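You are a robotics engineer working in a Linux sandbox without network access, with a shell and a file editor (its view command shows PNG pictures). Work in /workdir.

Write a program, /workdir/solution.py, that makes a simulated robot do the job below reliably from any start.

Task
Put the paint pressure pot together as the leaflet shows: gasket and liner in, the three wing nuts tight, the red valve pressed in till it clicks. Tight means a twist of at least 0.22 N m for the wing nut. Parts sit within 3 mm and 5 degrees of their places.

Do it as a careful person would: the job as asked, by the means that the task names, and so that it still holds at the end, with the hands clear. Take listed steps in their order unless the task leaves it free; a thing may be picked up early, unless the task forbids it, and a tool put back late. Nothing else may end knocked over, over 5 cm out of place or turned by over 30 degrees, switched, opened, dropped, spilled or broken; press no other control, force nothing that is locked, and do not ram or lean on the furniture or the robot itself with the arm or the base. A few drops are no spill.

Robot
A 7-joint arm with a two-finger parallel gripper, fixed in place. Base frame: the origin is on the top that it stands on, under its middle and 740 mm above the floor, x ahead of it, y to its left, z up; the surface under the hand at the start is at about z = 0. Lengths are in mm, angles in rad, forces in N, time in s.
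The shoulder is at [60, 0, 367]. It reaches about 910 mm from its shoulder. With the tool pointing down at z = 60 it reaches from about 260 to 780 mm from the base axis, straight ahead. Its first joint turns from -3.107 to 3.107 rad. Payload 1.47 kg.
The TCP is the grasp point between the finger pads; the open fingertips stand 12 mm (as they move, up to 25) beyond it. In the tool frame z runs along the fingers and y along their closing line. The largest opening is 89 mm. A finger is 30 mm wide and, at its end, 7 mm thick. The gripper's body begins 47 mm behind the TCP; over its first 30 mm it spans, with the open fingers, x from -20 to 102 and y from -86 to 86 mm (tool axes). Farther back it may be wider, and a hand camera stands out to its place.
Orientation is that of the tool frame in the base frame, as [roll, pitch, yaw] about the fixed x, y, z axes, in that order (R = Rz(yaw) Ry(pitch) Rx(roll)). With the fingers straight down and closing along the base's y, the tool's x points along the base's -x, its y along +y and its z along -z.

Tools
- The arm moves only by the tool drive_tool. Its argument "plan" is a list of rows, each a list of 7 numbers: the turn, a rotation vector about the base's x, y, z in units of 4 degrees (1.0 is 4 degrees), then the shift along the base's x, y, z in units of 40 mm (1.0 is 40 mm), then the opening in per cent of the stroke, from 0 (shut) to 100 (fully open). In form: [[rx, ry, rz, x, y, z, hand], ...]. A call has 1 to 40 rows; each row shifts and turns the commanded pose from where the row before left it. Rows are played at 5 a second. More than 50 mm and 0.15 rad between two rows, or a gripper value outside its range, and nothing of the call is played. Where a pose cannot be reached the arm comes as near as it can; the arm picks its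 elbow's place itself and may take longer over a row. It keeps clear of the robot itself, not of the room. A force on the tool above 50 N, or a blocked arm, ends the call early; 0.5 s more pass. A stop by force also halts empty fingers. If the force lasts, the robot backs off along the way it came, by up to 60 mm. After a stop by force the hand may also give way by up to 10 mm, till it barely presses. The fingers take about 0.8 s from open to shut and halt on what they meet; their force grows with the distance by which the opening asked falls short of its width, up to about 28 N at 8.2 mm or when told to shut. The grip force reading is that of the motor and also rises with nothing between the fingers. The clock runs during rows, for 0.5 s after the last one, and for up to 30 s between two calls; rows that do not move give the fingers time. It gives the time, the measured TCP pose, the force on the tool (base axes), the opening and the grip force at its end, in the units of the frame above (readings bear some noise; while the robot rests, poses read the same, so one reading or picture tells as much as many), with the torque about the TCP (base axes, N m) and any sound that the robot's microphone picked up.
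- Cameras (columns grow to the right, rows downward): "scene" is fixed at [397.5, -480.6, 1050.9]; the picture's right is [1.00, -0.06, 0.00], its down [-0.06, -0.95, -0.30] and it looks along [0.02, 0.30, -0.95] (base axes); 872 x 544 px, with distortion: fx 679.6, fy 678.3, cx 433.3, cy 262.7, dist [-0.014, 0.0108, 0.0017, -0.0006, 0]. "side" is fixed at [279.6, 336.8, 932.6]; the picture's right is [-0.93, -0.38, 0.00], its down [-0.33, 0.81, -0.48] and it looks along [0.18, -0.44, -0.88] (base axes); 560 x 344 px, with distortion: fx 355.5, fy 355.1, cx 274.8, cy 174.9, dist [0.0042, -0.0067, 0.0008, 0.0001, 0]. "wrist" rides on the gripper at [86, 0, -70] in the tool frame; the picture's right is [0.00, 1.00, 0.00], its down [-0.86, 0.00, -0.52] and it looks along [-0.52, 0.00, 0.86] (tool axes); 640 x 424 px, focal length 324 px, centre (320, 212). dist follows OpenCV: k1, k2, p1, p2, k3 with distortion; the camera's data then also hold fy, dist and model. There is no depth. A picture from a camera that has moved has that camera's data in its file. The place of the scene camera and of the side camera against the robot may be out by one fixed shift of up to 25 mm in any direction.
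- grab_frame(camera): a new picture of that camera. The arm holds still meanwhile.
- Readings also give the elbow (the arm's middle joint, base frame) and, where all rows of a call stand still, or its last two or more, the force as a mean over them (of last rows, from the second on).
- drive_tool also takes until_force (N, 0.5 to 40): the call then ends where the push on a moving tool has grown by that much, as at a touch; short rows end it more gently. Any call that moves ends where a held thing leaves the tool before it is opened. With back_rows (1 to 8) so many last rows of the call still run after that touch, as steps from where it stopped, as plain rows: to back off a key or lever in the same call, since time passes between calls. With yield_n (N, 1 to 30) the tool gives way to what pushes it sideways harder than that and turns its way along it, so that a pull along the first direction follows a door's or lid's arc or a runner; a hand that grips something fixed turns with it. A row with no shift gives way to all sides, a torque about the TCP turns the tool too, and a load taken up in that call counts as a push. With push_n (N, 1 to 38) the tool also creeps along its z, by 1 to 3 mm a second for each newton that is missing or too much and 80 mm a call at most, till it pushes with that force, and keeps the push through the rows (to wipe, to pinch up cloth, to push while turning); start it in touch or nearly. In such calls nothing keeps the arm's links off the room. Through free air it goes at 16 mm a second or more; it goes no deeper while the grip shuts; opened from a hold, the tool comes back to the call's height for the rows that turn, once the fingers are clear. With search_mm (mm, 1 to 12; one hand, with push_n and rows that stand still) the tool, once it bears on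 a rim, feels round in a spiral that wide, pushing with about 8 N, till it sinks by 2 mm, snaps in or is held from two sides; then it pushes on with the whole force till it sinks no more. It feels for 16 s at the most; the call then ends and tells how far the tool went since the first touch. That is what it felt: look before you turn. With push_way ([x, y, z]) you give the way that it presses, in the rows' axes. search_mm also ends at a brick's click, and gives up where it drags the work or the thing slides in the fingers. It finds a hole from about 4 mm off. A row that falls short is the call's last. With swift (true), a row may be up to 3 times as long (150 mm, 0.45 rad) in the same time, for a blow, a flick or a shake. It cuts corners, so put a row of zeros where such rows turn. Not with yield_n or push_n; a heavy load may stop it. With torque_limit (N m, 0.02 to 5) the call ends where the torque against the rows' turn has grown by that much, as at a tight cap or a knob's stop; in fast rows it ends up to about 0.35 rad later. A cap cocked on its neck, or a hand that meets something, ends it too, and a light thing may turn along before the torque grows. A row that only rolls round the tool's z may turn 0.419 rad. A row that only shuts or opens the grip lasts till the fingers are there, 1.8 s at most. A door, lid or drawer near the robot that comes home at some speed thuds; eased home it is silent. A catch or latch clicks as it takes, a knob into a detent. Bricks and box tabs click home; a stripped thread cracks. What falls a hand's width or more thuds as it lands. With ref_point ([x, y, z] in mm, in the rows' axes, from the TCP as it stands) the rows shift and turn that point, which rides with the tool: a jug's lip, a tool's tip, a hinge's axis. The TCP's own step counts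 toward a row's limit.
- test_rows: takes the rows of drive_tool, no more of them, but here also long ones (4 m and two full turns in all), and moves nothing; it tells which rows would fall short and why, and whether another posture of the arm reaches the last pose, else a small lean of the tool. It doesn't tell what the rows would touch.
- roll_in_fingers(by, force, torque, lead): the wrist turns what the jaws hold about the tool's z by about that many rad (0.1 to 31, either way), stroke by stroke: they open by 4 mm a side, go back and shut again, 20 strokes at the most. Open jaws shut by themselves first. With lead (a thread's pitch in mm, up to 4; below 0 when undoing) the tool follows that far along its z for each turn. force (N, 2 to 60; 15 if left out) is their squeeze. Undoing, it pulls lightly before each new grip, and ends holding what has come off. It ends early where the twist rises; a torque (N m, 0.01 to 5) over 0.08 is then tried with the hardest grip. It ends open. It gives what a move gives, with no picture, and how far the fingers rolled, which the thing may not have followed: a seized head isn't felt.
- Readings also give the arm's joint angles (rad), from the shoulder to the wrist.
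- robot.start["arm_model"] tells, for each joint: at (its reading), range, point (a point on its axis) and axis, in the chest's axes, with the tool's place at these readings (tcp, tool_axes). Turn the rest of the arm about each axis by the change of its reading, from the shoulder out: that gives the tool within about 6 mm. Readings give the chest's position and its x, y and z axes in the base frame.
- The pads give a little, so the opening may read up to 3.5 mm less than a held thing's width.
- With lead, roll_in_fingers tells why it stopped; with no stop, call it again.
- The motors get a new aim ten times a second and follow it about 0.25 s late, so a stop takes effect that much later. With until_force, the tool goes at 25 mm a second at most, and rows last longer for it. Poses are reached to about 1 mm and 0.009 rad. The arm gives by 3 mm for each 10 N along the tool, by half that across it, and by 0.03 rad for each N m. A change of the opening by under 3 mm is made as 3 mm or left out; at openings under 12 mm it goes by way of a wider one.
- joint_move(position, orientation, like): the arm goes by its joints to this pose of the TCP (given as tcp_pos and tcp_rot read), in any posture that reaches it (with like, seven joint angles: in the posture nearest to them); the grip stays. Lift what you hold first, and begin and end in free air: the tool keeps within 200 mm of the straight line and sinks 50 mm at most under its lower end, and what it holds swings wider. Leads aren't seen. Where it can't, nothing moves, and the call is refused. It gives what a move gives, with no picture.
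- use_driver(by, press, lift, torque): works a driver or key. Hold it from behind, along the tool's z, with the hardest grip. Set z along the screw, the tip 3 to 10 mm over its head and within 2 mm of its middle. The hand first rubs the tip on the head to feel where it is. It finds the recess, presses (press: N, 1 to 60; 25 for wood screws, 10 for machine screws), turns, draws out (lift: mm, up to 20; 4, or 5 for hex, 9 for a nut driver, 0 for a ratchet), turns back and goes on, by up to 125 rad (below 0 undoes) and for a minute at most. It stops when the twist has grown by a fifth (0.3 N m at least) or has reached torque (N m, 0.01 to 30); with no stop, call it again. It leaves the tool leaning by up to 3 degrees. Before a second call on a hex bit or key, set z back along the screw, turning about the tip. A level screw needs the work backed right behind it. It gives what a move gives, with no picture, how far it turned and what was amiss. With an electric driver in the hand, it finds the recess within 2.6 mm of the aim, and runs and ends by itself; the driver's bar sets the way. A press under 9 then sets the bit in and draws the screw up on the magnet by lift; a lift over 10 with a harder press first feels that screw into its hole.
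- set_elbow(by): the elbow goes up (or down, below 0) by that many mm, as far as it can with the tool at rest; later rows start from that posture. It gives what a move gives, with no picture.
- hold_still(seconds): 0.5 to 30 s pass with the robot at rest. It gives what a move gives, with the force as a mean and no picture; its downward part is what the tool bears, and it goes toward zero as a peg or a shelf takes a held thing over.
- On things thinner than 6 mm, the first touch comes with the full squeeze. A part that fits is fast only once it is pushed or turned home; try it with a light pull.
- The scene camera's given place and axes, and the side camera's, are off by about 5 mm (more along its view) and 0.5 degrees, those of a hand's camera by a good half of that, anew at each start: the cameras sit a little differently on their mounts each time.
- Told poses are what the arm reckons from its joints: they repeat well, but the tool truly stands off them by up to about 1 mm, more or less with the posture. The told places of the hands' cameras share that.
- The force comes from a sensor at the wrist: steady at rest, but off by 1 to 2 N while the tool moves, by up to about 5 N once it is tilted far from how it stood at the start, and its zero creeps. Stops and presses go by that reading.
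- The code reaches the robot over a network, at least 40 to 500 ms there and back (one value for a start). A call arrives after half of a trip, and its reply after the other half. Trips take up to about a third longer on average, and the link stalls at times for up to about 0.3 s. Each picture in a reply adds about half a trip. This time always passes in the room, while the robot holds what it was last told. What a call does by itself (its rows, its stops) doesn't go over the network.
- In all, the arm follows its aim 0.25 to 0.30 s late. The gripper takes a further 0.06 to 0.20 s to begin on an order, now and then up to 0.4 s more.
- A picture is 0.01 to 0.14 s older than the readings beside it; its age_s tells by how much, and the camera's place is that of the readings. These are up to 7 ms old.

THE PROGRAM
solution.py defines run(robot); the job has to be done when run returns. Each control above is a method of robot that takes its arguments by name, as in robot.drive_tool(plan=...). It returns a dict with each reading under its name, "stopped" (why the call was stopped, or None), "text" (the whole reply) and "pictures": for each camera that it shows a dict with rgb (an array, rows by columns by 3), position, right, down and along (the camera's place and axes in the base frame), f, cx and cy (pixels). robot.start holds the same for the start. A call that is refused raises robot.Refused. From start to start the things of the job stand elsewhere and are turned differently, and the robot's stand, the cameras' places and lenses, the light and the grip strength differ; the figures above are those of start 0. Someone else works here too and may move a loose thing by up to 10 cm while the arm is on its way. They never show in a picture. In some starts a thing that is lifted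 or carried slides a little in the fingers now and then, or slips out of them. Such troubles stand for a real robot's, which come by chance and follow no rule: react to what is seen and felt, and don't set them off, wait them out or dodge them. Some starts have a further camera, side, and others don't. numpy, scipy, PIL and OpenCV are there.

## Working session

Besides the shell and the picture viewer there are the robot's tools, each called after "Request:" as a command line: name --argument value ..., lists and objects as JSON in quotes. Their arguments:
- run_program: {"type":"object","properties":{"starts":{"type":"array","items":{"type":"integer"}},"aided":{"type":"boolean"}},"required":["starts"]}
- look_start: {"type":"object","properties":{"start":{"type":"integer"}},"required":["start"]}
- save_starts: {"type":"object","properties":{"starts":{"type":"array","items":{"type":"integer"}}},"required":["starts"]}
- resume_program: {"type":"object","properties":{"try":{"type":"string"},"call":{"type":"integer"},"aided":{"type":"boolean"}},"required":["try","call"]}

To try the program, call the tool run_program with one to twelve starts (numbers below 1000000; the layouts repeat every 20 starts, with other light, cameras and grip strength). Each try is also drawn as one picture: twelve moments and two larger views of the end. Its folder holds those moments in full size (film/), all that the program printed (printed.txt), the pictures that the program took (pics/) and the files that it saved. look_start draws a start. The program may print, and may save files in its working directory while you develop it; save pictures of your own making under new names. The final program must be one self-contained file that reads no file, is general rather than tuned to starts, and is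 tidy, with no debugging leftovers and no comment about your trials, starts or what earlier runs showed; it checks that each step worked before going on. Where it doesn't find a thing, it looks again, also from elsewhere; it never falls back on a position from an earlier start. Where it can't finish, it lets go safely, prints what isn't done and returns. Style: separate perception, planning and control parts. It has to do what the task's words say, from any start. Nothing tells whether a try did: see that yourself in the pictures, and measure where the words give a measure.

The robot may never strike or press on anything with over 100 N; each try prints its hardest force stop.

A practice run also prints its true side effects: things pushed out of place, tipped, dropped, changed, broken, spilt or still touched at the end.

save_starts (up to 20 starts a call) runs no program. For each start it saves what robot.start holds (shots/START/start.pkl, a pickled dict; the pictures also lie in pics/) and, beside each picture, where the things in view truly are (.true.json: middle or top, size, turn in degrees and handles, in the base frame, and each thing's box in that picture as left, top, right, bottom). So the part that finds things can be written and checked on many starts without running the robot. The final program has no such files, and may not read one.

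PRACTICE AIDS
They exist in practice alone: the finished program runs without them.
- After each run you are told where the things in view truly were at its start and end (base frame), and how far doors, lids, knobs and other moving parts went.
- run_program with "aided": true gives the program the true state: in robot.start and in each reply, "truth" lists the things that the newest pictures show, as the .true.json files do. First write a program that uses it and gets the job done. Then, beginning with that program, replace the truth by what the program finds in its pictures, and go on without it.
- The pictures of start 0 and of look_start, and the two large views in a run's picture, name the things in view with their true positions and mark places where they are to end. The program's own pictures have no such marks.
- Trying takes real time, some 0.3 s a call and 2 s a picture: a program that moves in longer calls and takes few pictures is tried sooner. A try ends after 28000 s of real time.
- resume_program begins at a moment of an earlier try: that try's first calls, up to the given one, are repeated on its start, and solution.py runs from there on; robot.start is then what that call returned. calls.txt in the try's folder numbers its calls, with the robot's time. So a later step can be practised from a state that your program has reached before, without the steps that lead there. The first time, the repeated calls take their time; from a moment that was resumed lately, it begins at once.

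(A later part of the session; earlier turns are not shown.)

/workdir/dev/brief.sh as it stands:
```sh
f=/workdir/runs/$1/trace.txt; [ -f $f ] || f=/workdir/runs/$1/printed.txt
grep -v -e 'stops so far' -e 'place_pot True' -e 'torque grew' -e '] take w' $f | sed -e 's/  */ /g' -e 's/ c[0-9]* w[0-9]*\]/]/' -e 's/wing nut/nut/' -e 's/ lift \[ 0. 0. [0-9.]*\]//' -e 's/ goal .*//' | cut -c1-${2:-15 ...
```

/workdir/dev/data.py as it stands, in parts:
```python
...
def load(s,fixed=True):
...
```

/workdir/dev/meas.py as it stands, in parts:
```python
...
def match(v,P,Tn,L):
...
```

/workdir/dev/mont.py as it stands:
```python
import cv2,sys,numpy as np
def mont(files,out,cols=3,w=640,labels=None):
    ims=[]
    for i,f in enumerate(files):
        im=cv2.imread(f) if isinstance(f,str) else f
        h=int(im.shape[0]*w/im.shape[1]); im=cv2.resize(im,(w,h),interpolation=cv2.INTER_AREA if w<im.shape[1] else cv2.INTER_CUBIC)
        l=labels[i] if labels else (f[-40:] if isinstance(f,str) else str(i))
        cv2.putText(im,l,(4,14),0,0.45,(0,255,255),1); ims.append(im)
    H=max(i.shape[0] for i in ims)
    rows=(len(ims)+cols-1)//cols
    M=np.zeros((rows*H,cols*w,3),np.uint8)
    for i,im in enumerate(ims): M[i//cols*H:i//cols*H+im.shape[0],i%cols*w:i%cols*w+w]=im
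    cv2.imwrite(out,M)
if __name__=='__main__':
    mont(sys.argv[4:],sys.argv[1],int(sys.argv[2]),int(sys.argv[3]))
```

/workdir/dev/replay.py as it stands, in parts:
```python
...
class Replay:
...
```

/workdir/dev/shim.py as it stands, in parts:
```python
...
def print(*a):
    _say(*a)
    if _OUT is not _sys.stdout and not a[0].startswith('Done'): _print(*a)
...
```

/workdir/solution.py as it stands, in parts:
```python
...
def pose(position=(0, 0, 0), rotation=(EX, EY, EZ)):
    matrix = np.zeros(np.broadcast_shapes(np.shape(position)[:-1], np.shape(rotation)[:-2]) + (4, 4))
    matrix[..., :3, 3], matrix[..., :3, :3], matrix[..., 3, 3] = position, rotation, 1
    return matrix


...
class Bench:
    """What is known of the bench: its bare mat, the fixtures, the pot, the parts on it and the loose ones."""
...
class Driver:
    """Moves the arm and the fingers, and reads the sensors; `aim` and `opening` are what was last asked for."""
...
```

```bash
cd /workdir && cat dev/data.py dev/replay.py dev/t_dry.py dev/t_drop.py; df -h . | tail -1
```

```text
import sys,glob,pickle,time,os
sys.path.insert(0,'/workdir/dev')
os.environ['OPENBLAS_NUM_THREADS']='1'
_t=time.time()
for _f in sorted(glob.glob('/workdir/src/*.py')): exec(compile(open(_f).read(),_f,'exec'))
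cv2.setNumThreads(1)
from mont import mont
np.set_printoptions(suppress=True,precision=2,linewidth=170)
ALL=[12]+[s for s in range(20,40) if s!=32]
FIX=pickle.load(open('/workdir/tmp/fix.pkl','rb'))
NAMES={'pressure pot':(POT,(0,0,68)),'black gasket':(GASKET,(0,0,2.6)),'cup':(LINER,(0,0,45.7)),'pot lid':(LID,(0,10,-8)),'nut':(NUT,(0,0,11.6)),'valve':(VALVE,(0,0,20)),'lid board':(LID_BOARD,(0,0,39)),'gasket board':(GASKET_BOARD,(0,0,8.7)),'leaflet':(LEAFLET,(0,0,133))}
def true_things(truths):
    o=[]
    for t in truths:
        for n,(m,off) in NAMES.items():
            if t['name'].endswith(n):
                R=rot(EZ*t['yaw']*DEG)@rot(EX*t['tilt']*DEG*(t['tilt']==180)); th=Thing(m,pose(np.array(t['centre'])-R@off,R)); th.t=t; th.off=np.array(off,float)
                if not any(u.model is m and norm(u.middle-th.middle)<6 for u in o): o.append(th)
    return o
def load(s,fixed=True):
    d=s if isinstance(s,str) else sorted(glob.glob(f'/workdir/runs/00[4-7]_start{s}'))[0]
    cam=Camera(); vs=[]; T=[]
    if fixed: cam.error=FIX[s if not isinstance(s,str) else 0]
    for x in pickle.load(open(d+'/shots.pkl','rb')):
        if 'dist' in x['pic']: continue
        v=View(x['pic'],cam,pose(x['p'],x['R']),x['w']); v.tag=x['tag']; v.rgb=x['pic']['rgb']; v.truth=x['truth']; vs.append(v); T+=x['truth'] or []
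    cam.learn_mat(vs[:9])
    return vs,true_things(T)
def overlay(v,things,size=480,pad=12,others=()):
    cov=v.cover(others)
    uv=np.vstack([v.project(apply(t.pose,t.model.points[Finder._edges(t.model,t.pose,v,cov)]))[0] for t in things]+[v.project(things[0].middle)[0][None]])
    c=(uv.min(0)+uv.max(0))/2; h=np.ptp(uv,axis=0).max()/2+pad; k=size/2/h
    M=np.array([[-k,0,size/2+k*c[0]],[0,-k,size/2+k*c[1]]]); im=cv2.warpAffine(v.rgb[:,:,::-1].copy(),M,(size,size),flags=cv2.INTER_CUBIC)
    for p in uv@M[:,:2].T+M[:,2]: cv2.circle(im,(int(p[0]*16),int(p[1]*16)),16,(255,0,255),-1,cv2.LINE_AA,4)
    return im
import json
@functools.lru_cache(None)
def runlog(run): return pickle.load(open(f'/workdir/runs/{run}/log.pkl','rb'))
@functools.lru_cache(None)
def picfiles(run):
    fs=sorted(glob.glob(f'/workdir/runs/{run}/pics/*_wrist.png'),key=lambda f:(len(f),f)); ns=[i+1 for i,c in enumerate(runlog(run)[1]) if c[0]=='grab_frame']
    return dict(zip(ns[::-1],fs[::-1]))
def runview(run,n,cam):
    s,log=runlog(run); p=dict(log[n-1][2]['pictures']['wrist']); p['rgb']=cv2.imread(picfiles(run)[n])[:,:,::-1]
    r=next((c[2] for c in log[:n][::-1] if c[0]!='grab_frame' and not isinstance(c[2],str)),s)
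    v=View(p,cam,pose(r['tcp_pos'],Rotation.from_euler('xyz',r['tcp_rot']).as_matrix()),r['gripper_width']); v.rgb=p['rgb']; v.n=n; v.truth=log[n-1][2].get('truth'); v.joints=np.array(r['joint angles']); return v
def picnums(run): return sorted(picfiles(run))
def runcam(run):
    import re
    l=[l for l in open(sorted(glob.glob(f'/workdir/runs/{run}/[pt]r[ia]*.txt'))[-1]) if 'survey cam' in l][0]; a=[np.array(x.split(),float) for x in re.findall(r'\[([^\]]*)\]',l.split('cam')[1])]
    cam=Camera(); cam.error=pose(a[0],rot(a[1]*DEG)); cam.learn_mat([runview(run,n,cam) for n in picnums(run)[:9]]); return cam
"""python3 -i style helper: replay a run's log through that run's own solution.py up to a call; gives the namespace and job."""
import sys,pickle,glob,cv2,os,json
import numpy as np
class Stop(BaseException): pass
class Replay:
    class Refused(Exception): pass
    def __init__(s,run,upto=None):
        s.start,s.log=pickle.load(open(f'/workdir/runs/{run}/log.pkl','rb')); s.i=0; s.upto=upto or len(s.log)
        s.pics=[f for f in sorted(glob.glob(f'/workdir/runs/{run}/pics/*_wrist.png'),key=lambda f:(len(f),f))][1:]
    def __getattr__(s,name):
        def call(**k):
            if s.i>=s.upto: raise Stop
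            n,a,o=s.log[s.i]; s.i+=1
            if n!=name: print('DIVERGED at',s.i,n,name); raise Stop
            if isinstance(o,str): raise s.Refused(o)
            if n=='grab_frame': o['pictures']['wrist']['rgb']=cv2.imread(s.pics.pop(0))[:,:,::-1]
            return o
        return call
def replay(run,upto,source=None):
    import types
    m=types.ModuleType('sol'); sys.modules['sol']=m
    exec(compile(open(source or f'/workdir/runs/{run}/solution.py').read(),'sol','exec'),m.__dict__)
    jobs=[]; init=m.Job.__init__
    def i2(j,r): init(j,r); jobs.append(j)
    m.Job.__init__=i2
    try: m.run(Replay(run,upto))
    except Stop: pass
    return m,jobs[0]
"""The whole job on a kinematic robot with perfect sight: reports setbacks and the least true clearance of swings."""
from t_plan import *
import data,warnings
warnings.simplefilter('ignore')
class Fake:
    class Refused(Exception): pass
    def __init__(s,start):
        s.start=start; s.arm=Arm(start); s.arm.range=s.arm.range+[[-0.15],[0.15]]; s.arm.stretch/=0.98; s.q=np.array(start['joint angles']); s.T=s.arm.forward(s.q[None])[0][0]; s.w=89; s.n=0; s.dq=0; s.worst=(99,''); s.notes=[]; s.obj=0; s.top=(0,'')
    def rd(s): return {'tcp_pos':s.T[:3,3].copy(),'tcp_rot':Rotation.from_matrix(s.T[:3,:3]).as_euler('xyz'),'joint angles':s.q,'gripper_width':s.w,'moment':[0,0,0],'stopped':None,'heard':'snap'}
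    def joint_move(s,position,orientation,like):
        T=pose(position,Rotation.from_euler('xyz',orientation).as_matrix()); path=np.linspace(s.q,like,40); j=s.job; s.n+=1; s.dq+=np.abs(s.q-like).max()
        c,r=s.arm.balls(path,j.balls()); P=s.arm.forward(path)[0][:,:3,3]
        if P[:,2].min()<min(P[0,2],P[-1,2])-45: s.notes.append('SINK')
        if j.load: s.top=max(s.top,(round(apply(s.arm.forward(path)[0]@j.load.held,j.load.thing.model.hull)[...,2].min(1).max()),s.step))
        for t in s.truth.things(j.load and j.load.thing):
            d=(t.distance(c.reshape(-1,3)).reshape(c.shape[:2])-r).min() if norm(c-t.middle).min()<t.model.radius+90 else 99
            if d<s.worst[0]: s.worst=(round(float(d),1),t.model.name,s.step)
        s.q,s.T=np.array(like),T; return s.rd()
    def drive_tool(s,plan,**k):
        for r in plan: s.T=pose(s.T[:3,3]+40*np.array(r[3:6]),rot(4*DEG*np.array(r[:3]))@s.T[:3,:3]); s.w=max(r[6]*.89,s.obj)
        q,ok=s.arm.solve(s.T[None],s.q[None]); s.q=q[0]
        if not ok[0]: s.notes.append('SHORT '+s.step)
        return s.rd()
    def grab_frame(s,camera):
        C=s.T@CAMERA; return {'pictures':{'wrist':dict(rgb=np.zeros((4,4,3),np.uint8),position=C[:3,3],right=C[:3,0],down=C[:3,1],along=C[:3,2],f=324,cx=320,cy=212)}}
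data.see_in_hand=lambda v,m,h: Thing(m,h,1)
Bench.place_pot=lambda *a,**k: True; Bench.still_there=lambda *a: True
class Dry(Job):
    def examine(j,t):
        if tilt(t.pose)<30*DEG and t.model is NUT and getattr(t,'put',0): t.pose=pose(t.middle*[1,1,0]); t.put=0
        n=2 if tilt(t.pose)<.05 else 4; v=j.inspect(t,n)
        if len(v)<n: j.R.notes.append('%d views %s'%(len(v),t.model.name))
        elif angle_between(v[0].eye-t.middle,v[1].eye-t.middle)<25*DEG: j.R.notes.append('alike '+t.model.name)
        return True
    def take(j,p,t,tr):
        j.R.obj=tr.handle.width
        if tr.cost>1.2: j.R.notes.append('%s:w%.0f c%.1f %.0f/%.0f'%(t.model.name,tr.handle.width,tr.cost,lean_of(t.pose@tr.grasp)/DEG,lean_of(tr.goal@tr.grasp)/DEG))
        Job.take(j,p,t,tr)
    def set_down(j,g): t=j.load.thing; Job.set_down(j,g); t.pose=g; t.put=1
    def release(j): Job.release(j); j.R.obj=0
    def run_down(j,n,l): j.reach_nut(n); j.leave_nut(n); n.pose=shifted(n.pose,-7.5*EZ); return True
    def tighten(j,n,r):
        if r>.05: j.check_nut(n); j.reach_nut(n); j.leave_nut(n)
        return True
def make(s):
    R=Fake(pickle.load(open(f'/workdir/shots/{s}/start.pkl','rb'))); j=Dry(R); j.R=R; R.job=j; R.truth=b=bench_of(s)
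    for t in b.loose:
        if t.model is LINER and tilt(t.pose)>2.5: t.pose=turned(t.pose,rot(t.pose[:3,0]*np.pi),t.middle)
        t.pose=b.grounded(t)
    return R,j
if __name__=='__main__':
  for s in [int(a) for a in sys.argv[1:]] or ALL:
    R,j=make(s); t0=time.time(); R.step='survey'; print(s)
    n=[len(j.look_from(j.planner().overview(*SURVEYS[0])))]; j.bench=R.truth
    n+=[len(j.inspect(t,4)) for t in (j.bench.pot,*[t for t in j.bench.fixtures if 'board' in t.model.name])]+[len(j.look_from(j.planner().overview(*a))) for a in SURVEYS]
    try:
        for R.step,f in (('gasket',lambda:j.fit(GASKET_PART)),('liner',lambda:j.fit(LINER_PART)),('lid',lambda:j.fit(LID_PART)),('nuts',j.fit_nuts),('valve',j.fit_valve),('end',j.withdraw)): f()
    except (GaveUp,Setback) as e: R.notes.append('STOP %s'%e)
    print('  dry',n,R.n,'%.0f rad'%R.dq,R.worst,R.top,R.notes,'%.0fs'%(time.time()-t0),flush=True)
from t_plan import *
rng=np.random.default_rng(int(sys.argv[1]))
def stable(m):
    H=ConvexHull(m.points); com={NUT:9.3,LID:12,VALVE:22,LINER:39,GASKET:2.2}[m]*EZ
    up=unit(rng.normal(size=3)); P=m.points[H.vertices]-com
    for k in range(400):
        c=unit(up+rng.normal(size=(30,3))*0.05*0.99**k); h=-(c@P.T).min(1)
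        if h.min()< -(P@up).min(): up=c[h.argmin()]
    return rot(EZ*rng.uniform(0,7))@swing(up,EZ)
for it in range(int(sys.argv[2])):
    s=rng.choice(ALL); b=bench_of(s); arm=Arm(pickle.load(open(f'/workdir/shots/{s}/start.pkl','rb')))
    order=[GASKET,LINER,LID,NUT,VALVE]; m=[NUT,NUT,NUT,LID,LINER,VALVE,GASKET][it%7]; part=PARTS[m]; k=0
    for t in b.loose:
        if order.index(t.model)<order.index(m):
            t.pose=b.pot.pose@(STUDS[k] if t.model is NUT else pose())@pose(EZ*PARTS[t.model].seat); k+=t.model is NUT
    t=rng.choice([t for t in b.loose if t.model is m]); seat=b.pot.pose@(STUDS[rng.integers(3)] if m is NUT else pose())@pose(EZ*part.seat); p0=t.middle
    while True:
        p=(p0+(b.pot.middle-p0)*rng.uniform()+rng.normal(size=3)*40)*[1,1,0]; t.pose=pose(p)@m.resting(stable(m))
        if any(o.distance((p+4*EZ)[None])[0]<-3 for o in b.fixtures): t.pose=shifted(t.pose,8*EZ)
        elif b.pot.distance((p+6*EZ)[None])[0]<-3: t.pose=shifted(t.pose,12.5*EZ)
        if min(o.distance(t.hull).min() for o in b.things(t))>-0.5: break
    o='%s %d T%.0f z%.0f pot%.0f r%.0f'%(m.name.split()[-1],s,tilt(t.pose)/DEG,t.hull[:,2].min(),norm((t.middle-b.pot.middle)[:2]),norm((t.middle-arm.shoulder)[:2])); t0=time.time()
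    P=Planner(arm,b.mat,b.things(t))
    for _ in range(5):
        tr=P.to_seat(part,t,seat)
        if tr: o+=' | SEAT '+describe(arm,t,tr).split('tipz')[0]; break
        tr=P.to_mat(part,t); o+=' | MAT '+describe(arm,t,tr).split('tipz')[0]
        if not tr:
            t1=time.time(); p=P.push(t); o+=' | PUSH '+('NONE' if not p else 'lean %.0f %.0fs'%(lean_of(p[0])/DEG,time.time()-t1))
            if not p: pickle.dump((s,t.pose),open(f'/workdir/tmp/drop{sys.argv[1]}_{it}.pkl','wb')); o+=str([(u.model.name,round(float(u.distance(t.middle[None])[0]))) for u in b.things(t) if u.distance(t.middle[None])[0]<50]); break
            t.pose=shifted(t.pose,p[1])
            while P._room(t.hull,0).min()>1.2 or (t.hull[:,2].min()>1 and P._room(t.hull,0).min()>.3): t.pose=shifted(t.pose,-.3*EZ)
            continue
        t.pose=tr.goal; o+='T%.0f'%(tilt(t.pose)/DEG)
        if tilt(t.pose)<30*DEG: t.pose=pose(t.middle*[1,1,0])
    print(o,'%.0fs'%(time.time()-t0),flush=True)
/dev/vda        252G  3.8G   78G   5% /
```

```bash
cd /workdir && cat > dev/t_lift.py <<'E'
import pickle,glob,re,numpy as np,collections
np.set_printoptions(suppress=True,precision=1,linewidth=200)
D=collections.defaultdict(list)
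for d in sorted(glob.glob('runs/02[45]_*')):
    s,log=pickle.load(open(d+'/log.pkl','rb'))
    for l in open(d+'/trace.txt'):
        m=re.match(r'\[(\d+) .*\] take w ([\d.]+)',l)
        if m:
            n=int(m[1]); a,b,c=[log[n-k][2] for k in (3,2,1)]
            D[round(float(m[2])/4)*4].append(np.r_[a['ft_force'],b['ft_force'],c['ft_force'],c['time_s']-b['time_s']])
for k,v in sorted(D.items()):
    v=np.array(v); print(k,len(v)); print('  med',np.median(v,0)); print('  min',v.min(0)); print('  max',v.max(0))
E
python3 dev/t_lift.py; sh dev/brief.sh 025_start63 170 | sed -n 30,90p
```

```text
4 2
  med [-0.5 -0.2 -0.5 -0.1  0.1  0.5 -0.3 -0.3 -1.   1.6]
  min [-0.5 -0.3 -0.6 -0.7 -0.1 -0.8 -0.6 -0.6 -1.2  1.5]
  max [-0.5 -0.1 -0.4  0.4  0.3  1.9 -0.1 -0.1 -0.8  1.8]
8 1
  med [-1.6  0.9  1.4 -1.   0.7  1.2 -1.4  0.9 -1.1  1.4]
  min [-1.6  0.9  1.4 -1.   0.7  1.2 -1.4  0.9 -1.1  1.4]
  max [-1.6  0.9  1.4 -1.   0.7  1.2 -1.4  0.9 -1.1  1.4]
16 62
  med [-0.1  0.  -0.1  0.   0.1  0.1 -0.1  0.  -0.3  1.5]
  min [-1.2 -1.  -0.7 -0.6 -1.  -0.6 -0.8 -1.  -1.2  1.3]
  max [0.7 0.8 1.  0.8 1.3 2.4 0.6 0.8 0.4 2.9]
20 17
  med [-0.1  0.  -0.1 -0.3  0.   0.1 -0.3  0.  -0.5  1.5]
  min [-1.9 -0.6 -0.9 -2.  -0.8 -0.5 -1.8 -0.5 -1.2  1.4]
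  max [1.8 0.7 1.6 1.7 1.  1.6 1.8 1.  1.2 2.7]
24 14
  med [-0.2  0.1 -0.1 -0.1  0.1  0.2 -0.1  0.2 -2.5  2.3]
  min [-1.  -0.9 -0.5 -1.  -0.8 -0.3 -1.  -1.  -3.   1.5]
  max [ 0.2  0.4  0.9  2.2  1.   1.5  0.2  0.8 -2.   2.6]
28 2
  med [ 0.   0.2  0.1 -0.2 -0.3  0.2 -0.   0.1 -2.5  2.1]
  min [-0.1  0.1  0.  -0.2 -0.7  0.1 -0.5  0.  -2.5  2. ]
  max [ 0.1  0.2  0.2 -0.1  0.   0.2  0.4  0.2 -2.5  2.2]
36 4
  med [-0.6 -0.1 -0.1 -0.5 -0.1  0.  -0.4 -0.1 -0.3  1.7]
  min [-0.8 -0.5 -0.4 -0.6 -0.9 -0.3 -0.5 -0.4 -0.8  1.6]
  max [-0.3  0.4  0.7 -0.3  0.4  0.4 -0.2  0.5  0.1  2.4]
56 14
  med [-0.1 -0.1  0.1 -0.1 -0.1  0.2  0.   0.  -0.6  1.5]
  min [-0.8 -0.5 -0.6 -0.6 -0.7 -0.4 -0.5 -0.4 -1.   1.4]
  max [ 0.3  0.5  0.4  0.2  0.5  0.9  0.2  0.3 -0.1  1.8]
60 2
  med [ 0.2  0.2  0.1  0.2  0.2  0.4  0.1  0.1 -0.3  1.7]
  min [ 0.1  0.1  0.   0.   0.1  0.3  0.   0.1 -0.4  1.5]
  max [ 0.2  0.2  0.1  0.5  0.2  0.5  0.2  0.1 -0.3  1.8]
[95 159s] place 4v lid [ 641.4 -154.5 76.3] T3.8 Y94 s0.74 | err [-0. -1. -0.1] T4 Y-26.0
[95 159s] to_seat w26 cost 0.01 lean 4/0 tipz 27.0
[105 176s] see_in_hand d [ 0.1 -0.2 -1.2] r [-0.2 -0.3 -0.1] w26.0 lid [441.3 -27. 218.7] T0.6 Y121 s0.71 | err [ 0.1 -0.1 -0.4] T0 Y1.0
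[108 182s] see_in_hand d [-0. 0.2 -0. ] r [ 0.1 0.1 -0. ] w26.0 lid [440.8 -27.2 144.5] T0.2 Y121 s0.72 | err [ 0.7 -0.2 -0.5] T0 Y1.0
[110 186s] move False left [ 0.1 -0.1 30.6] F [0.7, -0.3, -2.5]
[112 192s] move False left [-0.1 -0. 3.3] F [0.9, -0.6, -2.5]
[119 200s] place 2v lid [440.8 -26.8 96.7] T0.0 Y121 s0.74 | err [ 0.6 -0.8 -0.3] T0 Y1.0
[119 200s] Done: the lid.
[124 208s] place 2v nut [ 576.5 -280. 8. ] T0.0 Y55 s0.82 | err [ 0.5 -1. -0.4] T0 Y55.0
[124 208s] to_seat w18 cost 0.20 lean 0/0 tipz 2.5
[135 225s] see_in_hand d [6.3 0.3 1.3] r [ 0.9 5. -4.9] w16.7 nut [448.3 31.5 142.9] T5.1 Y21 s0.57 | err [ 6.2 -0.7 5.5] T0 Y23.0
[137 227s] see_in_hand d [-0.3 -0.2 0.7] r [-0.1 -1.5 -0.1] w16.7 nut [440.6 31.9 144.5] T1.6 Y21 s0.64 | err [ 6. -0.1 5.1] T5 Y23.0
[139 230s] move False left [ 0.7 -0.1 18. ] F [0.3, -1.1, 0.1]
[141 234s] move False left [ 1. -0.3 17.9] F [0.1, -0.6, 0.6]
[143 239s] move False left [ 0.1 -0.2 18.2] F [0.6, -0.5, 0.0]
[145 243s] move False left [ 0.1 0.5 17.9] F [0.7, -1.0, 0.2]
[147 247s] move False left [-0.6 -0.2 18.2] F [0.8, -0.5, 0.0]
[151 249s] see_in_hand d [-1.5 -0.3 0.9] r [-0.4 -1.2 -0.7] w16.7 nut [438.8 31.8 143.2] T1.3 Y16 s0.68 | err [ 4.1 -1.2 3.8] T4 Y17.0
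[153 252s] move False left [ 0.1 -0. 16.9] F [0.6, -1.2, -0.4]
[155 257s] move False left [ 2.8 -0.1 7.2] F [0.7, -0.9, -1.9]
[157 261s] move False left [2.3 0.1 7.2] F [3.2, 0.3, -0.7]
[159 266s] move False left [-0.1 1.2 7.1] F [3.3, 0.0, -0.6]
[161 270s] move False left [-0.2 1.1 7.1] F [2.3, 1.9, -0.5]
[162 271s] move True left [-5.8 -4.2 -9.2] F [0.7, -3.4, -20.6]
[162 271s] Trying again: the nut does not go in.
[163 272s] ! joint_move ['stopped: the held thing left the tool; the commanded pose is now the measured one']
[165 274s] move True left [-3.3 0.1 -3.2] F [0.5, -0.8, -0.8]
[170 280s] place_pot False 2v pot [435.4 -26.6 0. ] T0.0 Y13 s0.83 | err [ 0.4 -0.6 0. ] T0 Y-115.0
[170 280s] place 2v nut [ 362.6 -107. 37.5] T139.5 Y-88 s0.47 | err [ -68.1 -146.5 -109.3] T0 Y-20.0
[176 292s] place 4v nut [ 226.8 -158.1 24.8] T89.0 Y33 s0.60 | err [-197. -199.9 -113. ] T0 Y-20.0
[182 305s] place 4v nut [ 211.7 -182.6 0. ] T0.0 Y90 s0.00 | err [-218.3 -214.6 -126.4] T0 Y-20.0
[188 316s] place 2v nut [ 603. -400.1 0. ] T0.0 Y109 s0.76 | err [ 0. -0.1 -0.4] T0 Y-70.0
[188 316s] to_seat w18 cost 0.16 lean 0/0 tipz 2.5
[198 332s] see_in_hand d [ 0.8 0.1 -0.7] r [ 0.2 -0.4 1.4] w16.7 nut [424.9 29.9 148.2] T0.3 Y-153 s0.42 | err [ 1. -0.2 -0.2] T1 Y36.0
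[198 332s] place_pot False 1v pot [435.8 -26.2 0. ] T0.0 Y13 s0.83 | err [ 0.8 -0.2 0. ] T0 Y-115.0
[199 334s] move True left [ 1.5 -0.3 4. ] F [3.0, -3.2, 6.1]
[200 334s] see_in_hand d [ 0.4 0.1 -0.3] r [ 0.3 -0. -0.1] w16.7 nut [424.9 30.2 148.7] T0.5 Y-153 s0.41 | err [0.8 0.1 0.3] T1 Y36.0
[200 334s] place_pot False 1v pot [435.8 -26.2 0. ] T0.0 Y13 s0.83 | err [ 0.8 -0.2 0. ] T0 Y-115.0
[201 336s] move True left [2.1 0.4 4.2] F [2.1, -4.0, 13.5]
[202 336s] see_in_hand d [ 0.5 0.1 -0.1] r [0.3 0.1 0.9] w16.7 nut [425.7 30.8 148.9] T0.5 Y-154 s0.44 | err [ 1.6 -0.2 0.5] T1 Y36.0
[203 337s] move True left [3.2 0.4 3.9] F [4.8, -3.2, 18.4]
[204 338s] move False left [ 2.3 0.8 25.5] F [-0.3, -2.0, 2.1]
[206 342s] move False left [ 1.8 0.2 25.5] F [1.9, -0.2, 0.9]
[208 347s] move False left [ 0.2 -0.8 25.8] F [2.6, -2.0, 1.2]
[210 351s] move False left [ 0.9 0.5 26. ] F [2.4, -2.2, 1.3]
[212 355s] move False left [-0.9 -0.2 26. ] F [0.8, -0.3, 0.6]
[213 356s] move True left [-0.6 -0.2 4.7] F [-3.5, -1.2, 11.5]
[215 357s] place_pot False 1v pot [435.8 -26.1 0. ] T0.0 Y13 s0.83 | err [ 0.8 -0.1 0. ] T0 Y-115.0
[222 369s] see_in_hand d [ 0.2 0.1 -0.5] r [ 0.2 -0.7 -1.3] w16.7 nut [426. 30. 148.6] T0.0 Y-151 s0.39 | err [1. 0. 1.2] T0 Y36.0
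[223 371s] move True left [ 3. -0.3 4.1] F [6.0, -4.4, 11.1]
[224 371s] see_in_hand d [0.2 0.2 0. ] r [ 0.3 -0.1 1.7] w16.7 nut [426.1 29.9 148.6] T0.4 Y-153 s0.47 | err [ 2.1 -0.1 1.2] T0 Y36.0
[225 372s] move True left [ 2.4 -0.4 4.1] F [4.6, -6.2, 18.6]
[226 372s] see_in_hand d [-0.1 0.1 -0.1] r [ 0.3 -0.2 0.4] w16.7 nut [425.9 30.2 148.7] T0.4 Y-154 s0.52 | err [1.9 0.1 1.3] T0 Y36.0
[227 374s] move True left [ 2.9 -0.4 4.1] F [6.9, -6.4, 24.7]
[228 375s] move False left [ 2.1 0.3 25.1] F [0.1, -1.1, 1.9]
[230 379s] move False left [ 2. -0.8 25. ] F [1.6, -0.5, 0.4]
[232 383s] move False left [ 0.5 0.2 25.5] F [2.0, -2.0, 1.4]
[234 388s] move False left [-1.8 1.1 26. ] F [-0.1, -1.0, 2.4]
[236 392s] move False left [-0.2 -1.4 24.7] F [-0.4, -0.8, 1.1]
[237 393s] move True left [ 0.7 -0.7 3.8] F [-3.8, -2.7, 9.2]
[237 393s] Trying again: the nut does not go in.
```

```bash
cd /workdir/dev && cat > states.py <<'E'
"""Replays a run and saves the bench's state at each place_pot / place call -> tmp/st_RUN.pkl"""
import os; os.environ['OPENBLAS_NUM_THREADS']='1'
import sys,types,pickle,io,contextlib
from replay import *
cv2.setNumThreads(1)
for run in sys.argv[1:]:
    run,_,upto=run.partition(':')
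    m=types.ModuleType('sol'); sys.modules['sol']=m
    exec(compile(open(f'/workdir/runs/{run}/solution.py').read(),'sol','exec'),m.__dict__)
    R=Replay(run,int(upto) if upto else None); out=[]
    look=m.Driver.look
    def l2(d): v=look(d); v.n=R.i; return v
    m.Driver.look=l2
    T=lambda t:(t.model.name,t.pose.copy(),t.support)
    def snap(b): return dict(mat=b.mat,pot=T(b.pot),fixtures=[T(t) for t in b.fixtures],fitted=[T(t) for t in b.fitted],loose=[T(t) for t in b.loose])
    pp,pl=m.Bench.place_pot,m.Bench.place
    def pp2(b,v,search=False): out.append(('pot',[x.n for x in v],snap(b),search)); return pp(b,v,search=search)
    def pl2(b,t,v): out.append(('place',[x.n for x in v],snap(b),(b.loose+b.fitted).index(t))); return pl(b,t,v)
    m.Bench.place_pot,m.Bench.place=pp2,pl2
    m._OUT=open('/workdir/tmp/replay_%s.txt'%run,'w')
    try: m.run(R)
    except Stop: pass
    pickle.dump(out,open(f'/workdir/tmp/st_{run}.pkl','wb')); print(run,R.i,len(R.log),len(out),flush=True)
E
(timeout 560 python3 states.py 025_start63:260 025_start70 > ../tmp/o1 2>&1 &) ; timeout 560 python3 states.py 025_start77:560 025_start66 2>&1 | tail; sleep 5; tail ../tmp/o1
```

```text
Trying again: the liner has moved.
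Trying again: the wing nut slipped out of the fingers.
Trying again: the wing nut slipped out of the fingers.
Trying again: the wing nut slipped out of the fingers.
Trying again: the valve slipped out of the fingers.
Trying again: the valve slipped out of the fingers.
025_start77 560 676 71
Trying again: the wing nut has moved.
025_start66 444 444 67
Trying again: the wing nut does not go in.
Trying again: the wing nut does not go in.
025_start63 260 579 41
025_start70 422 422 65
```

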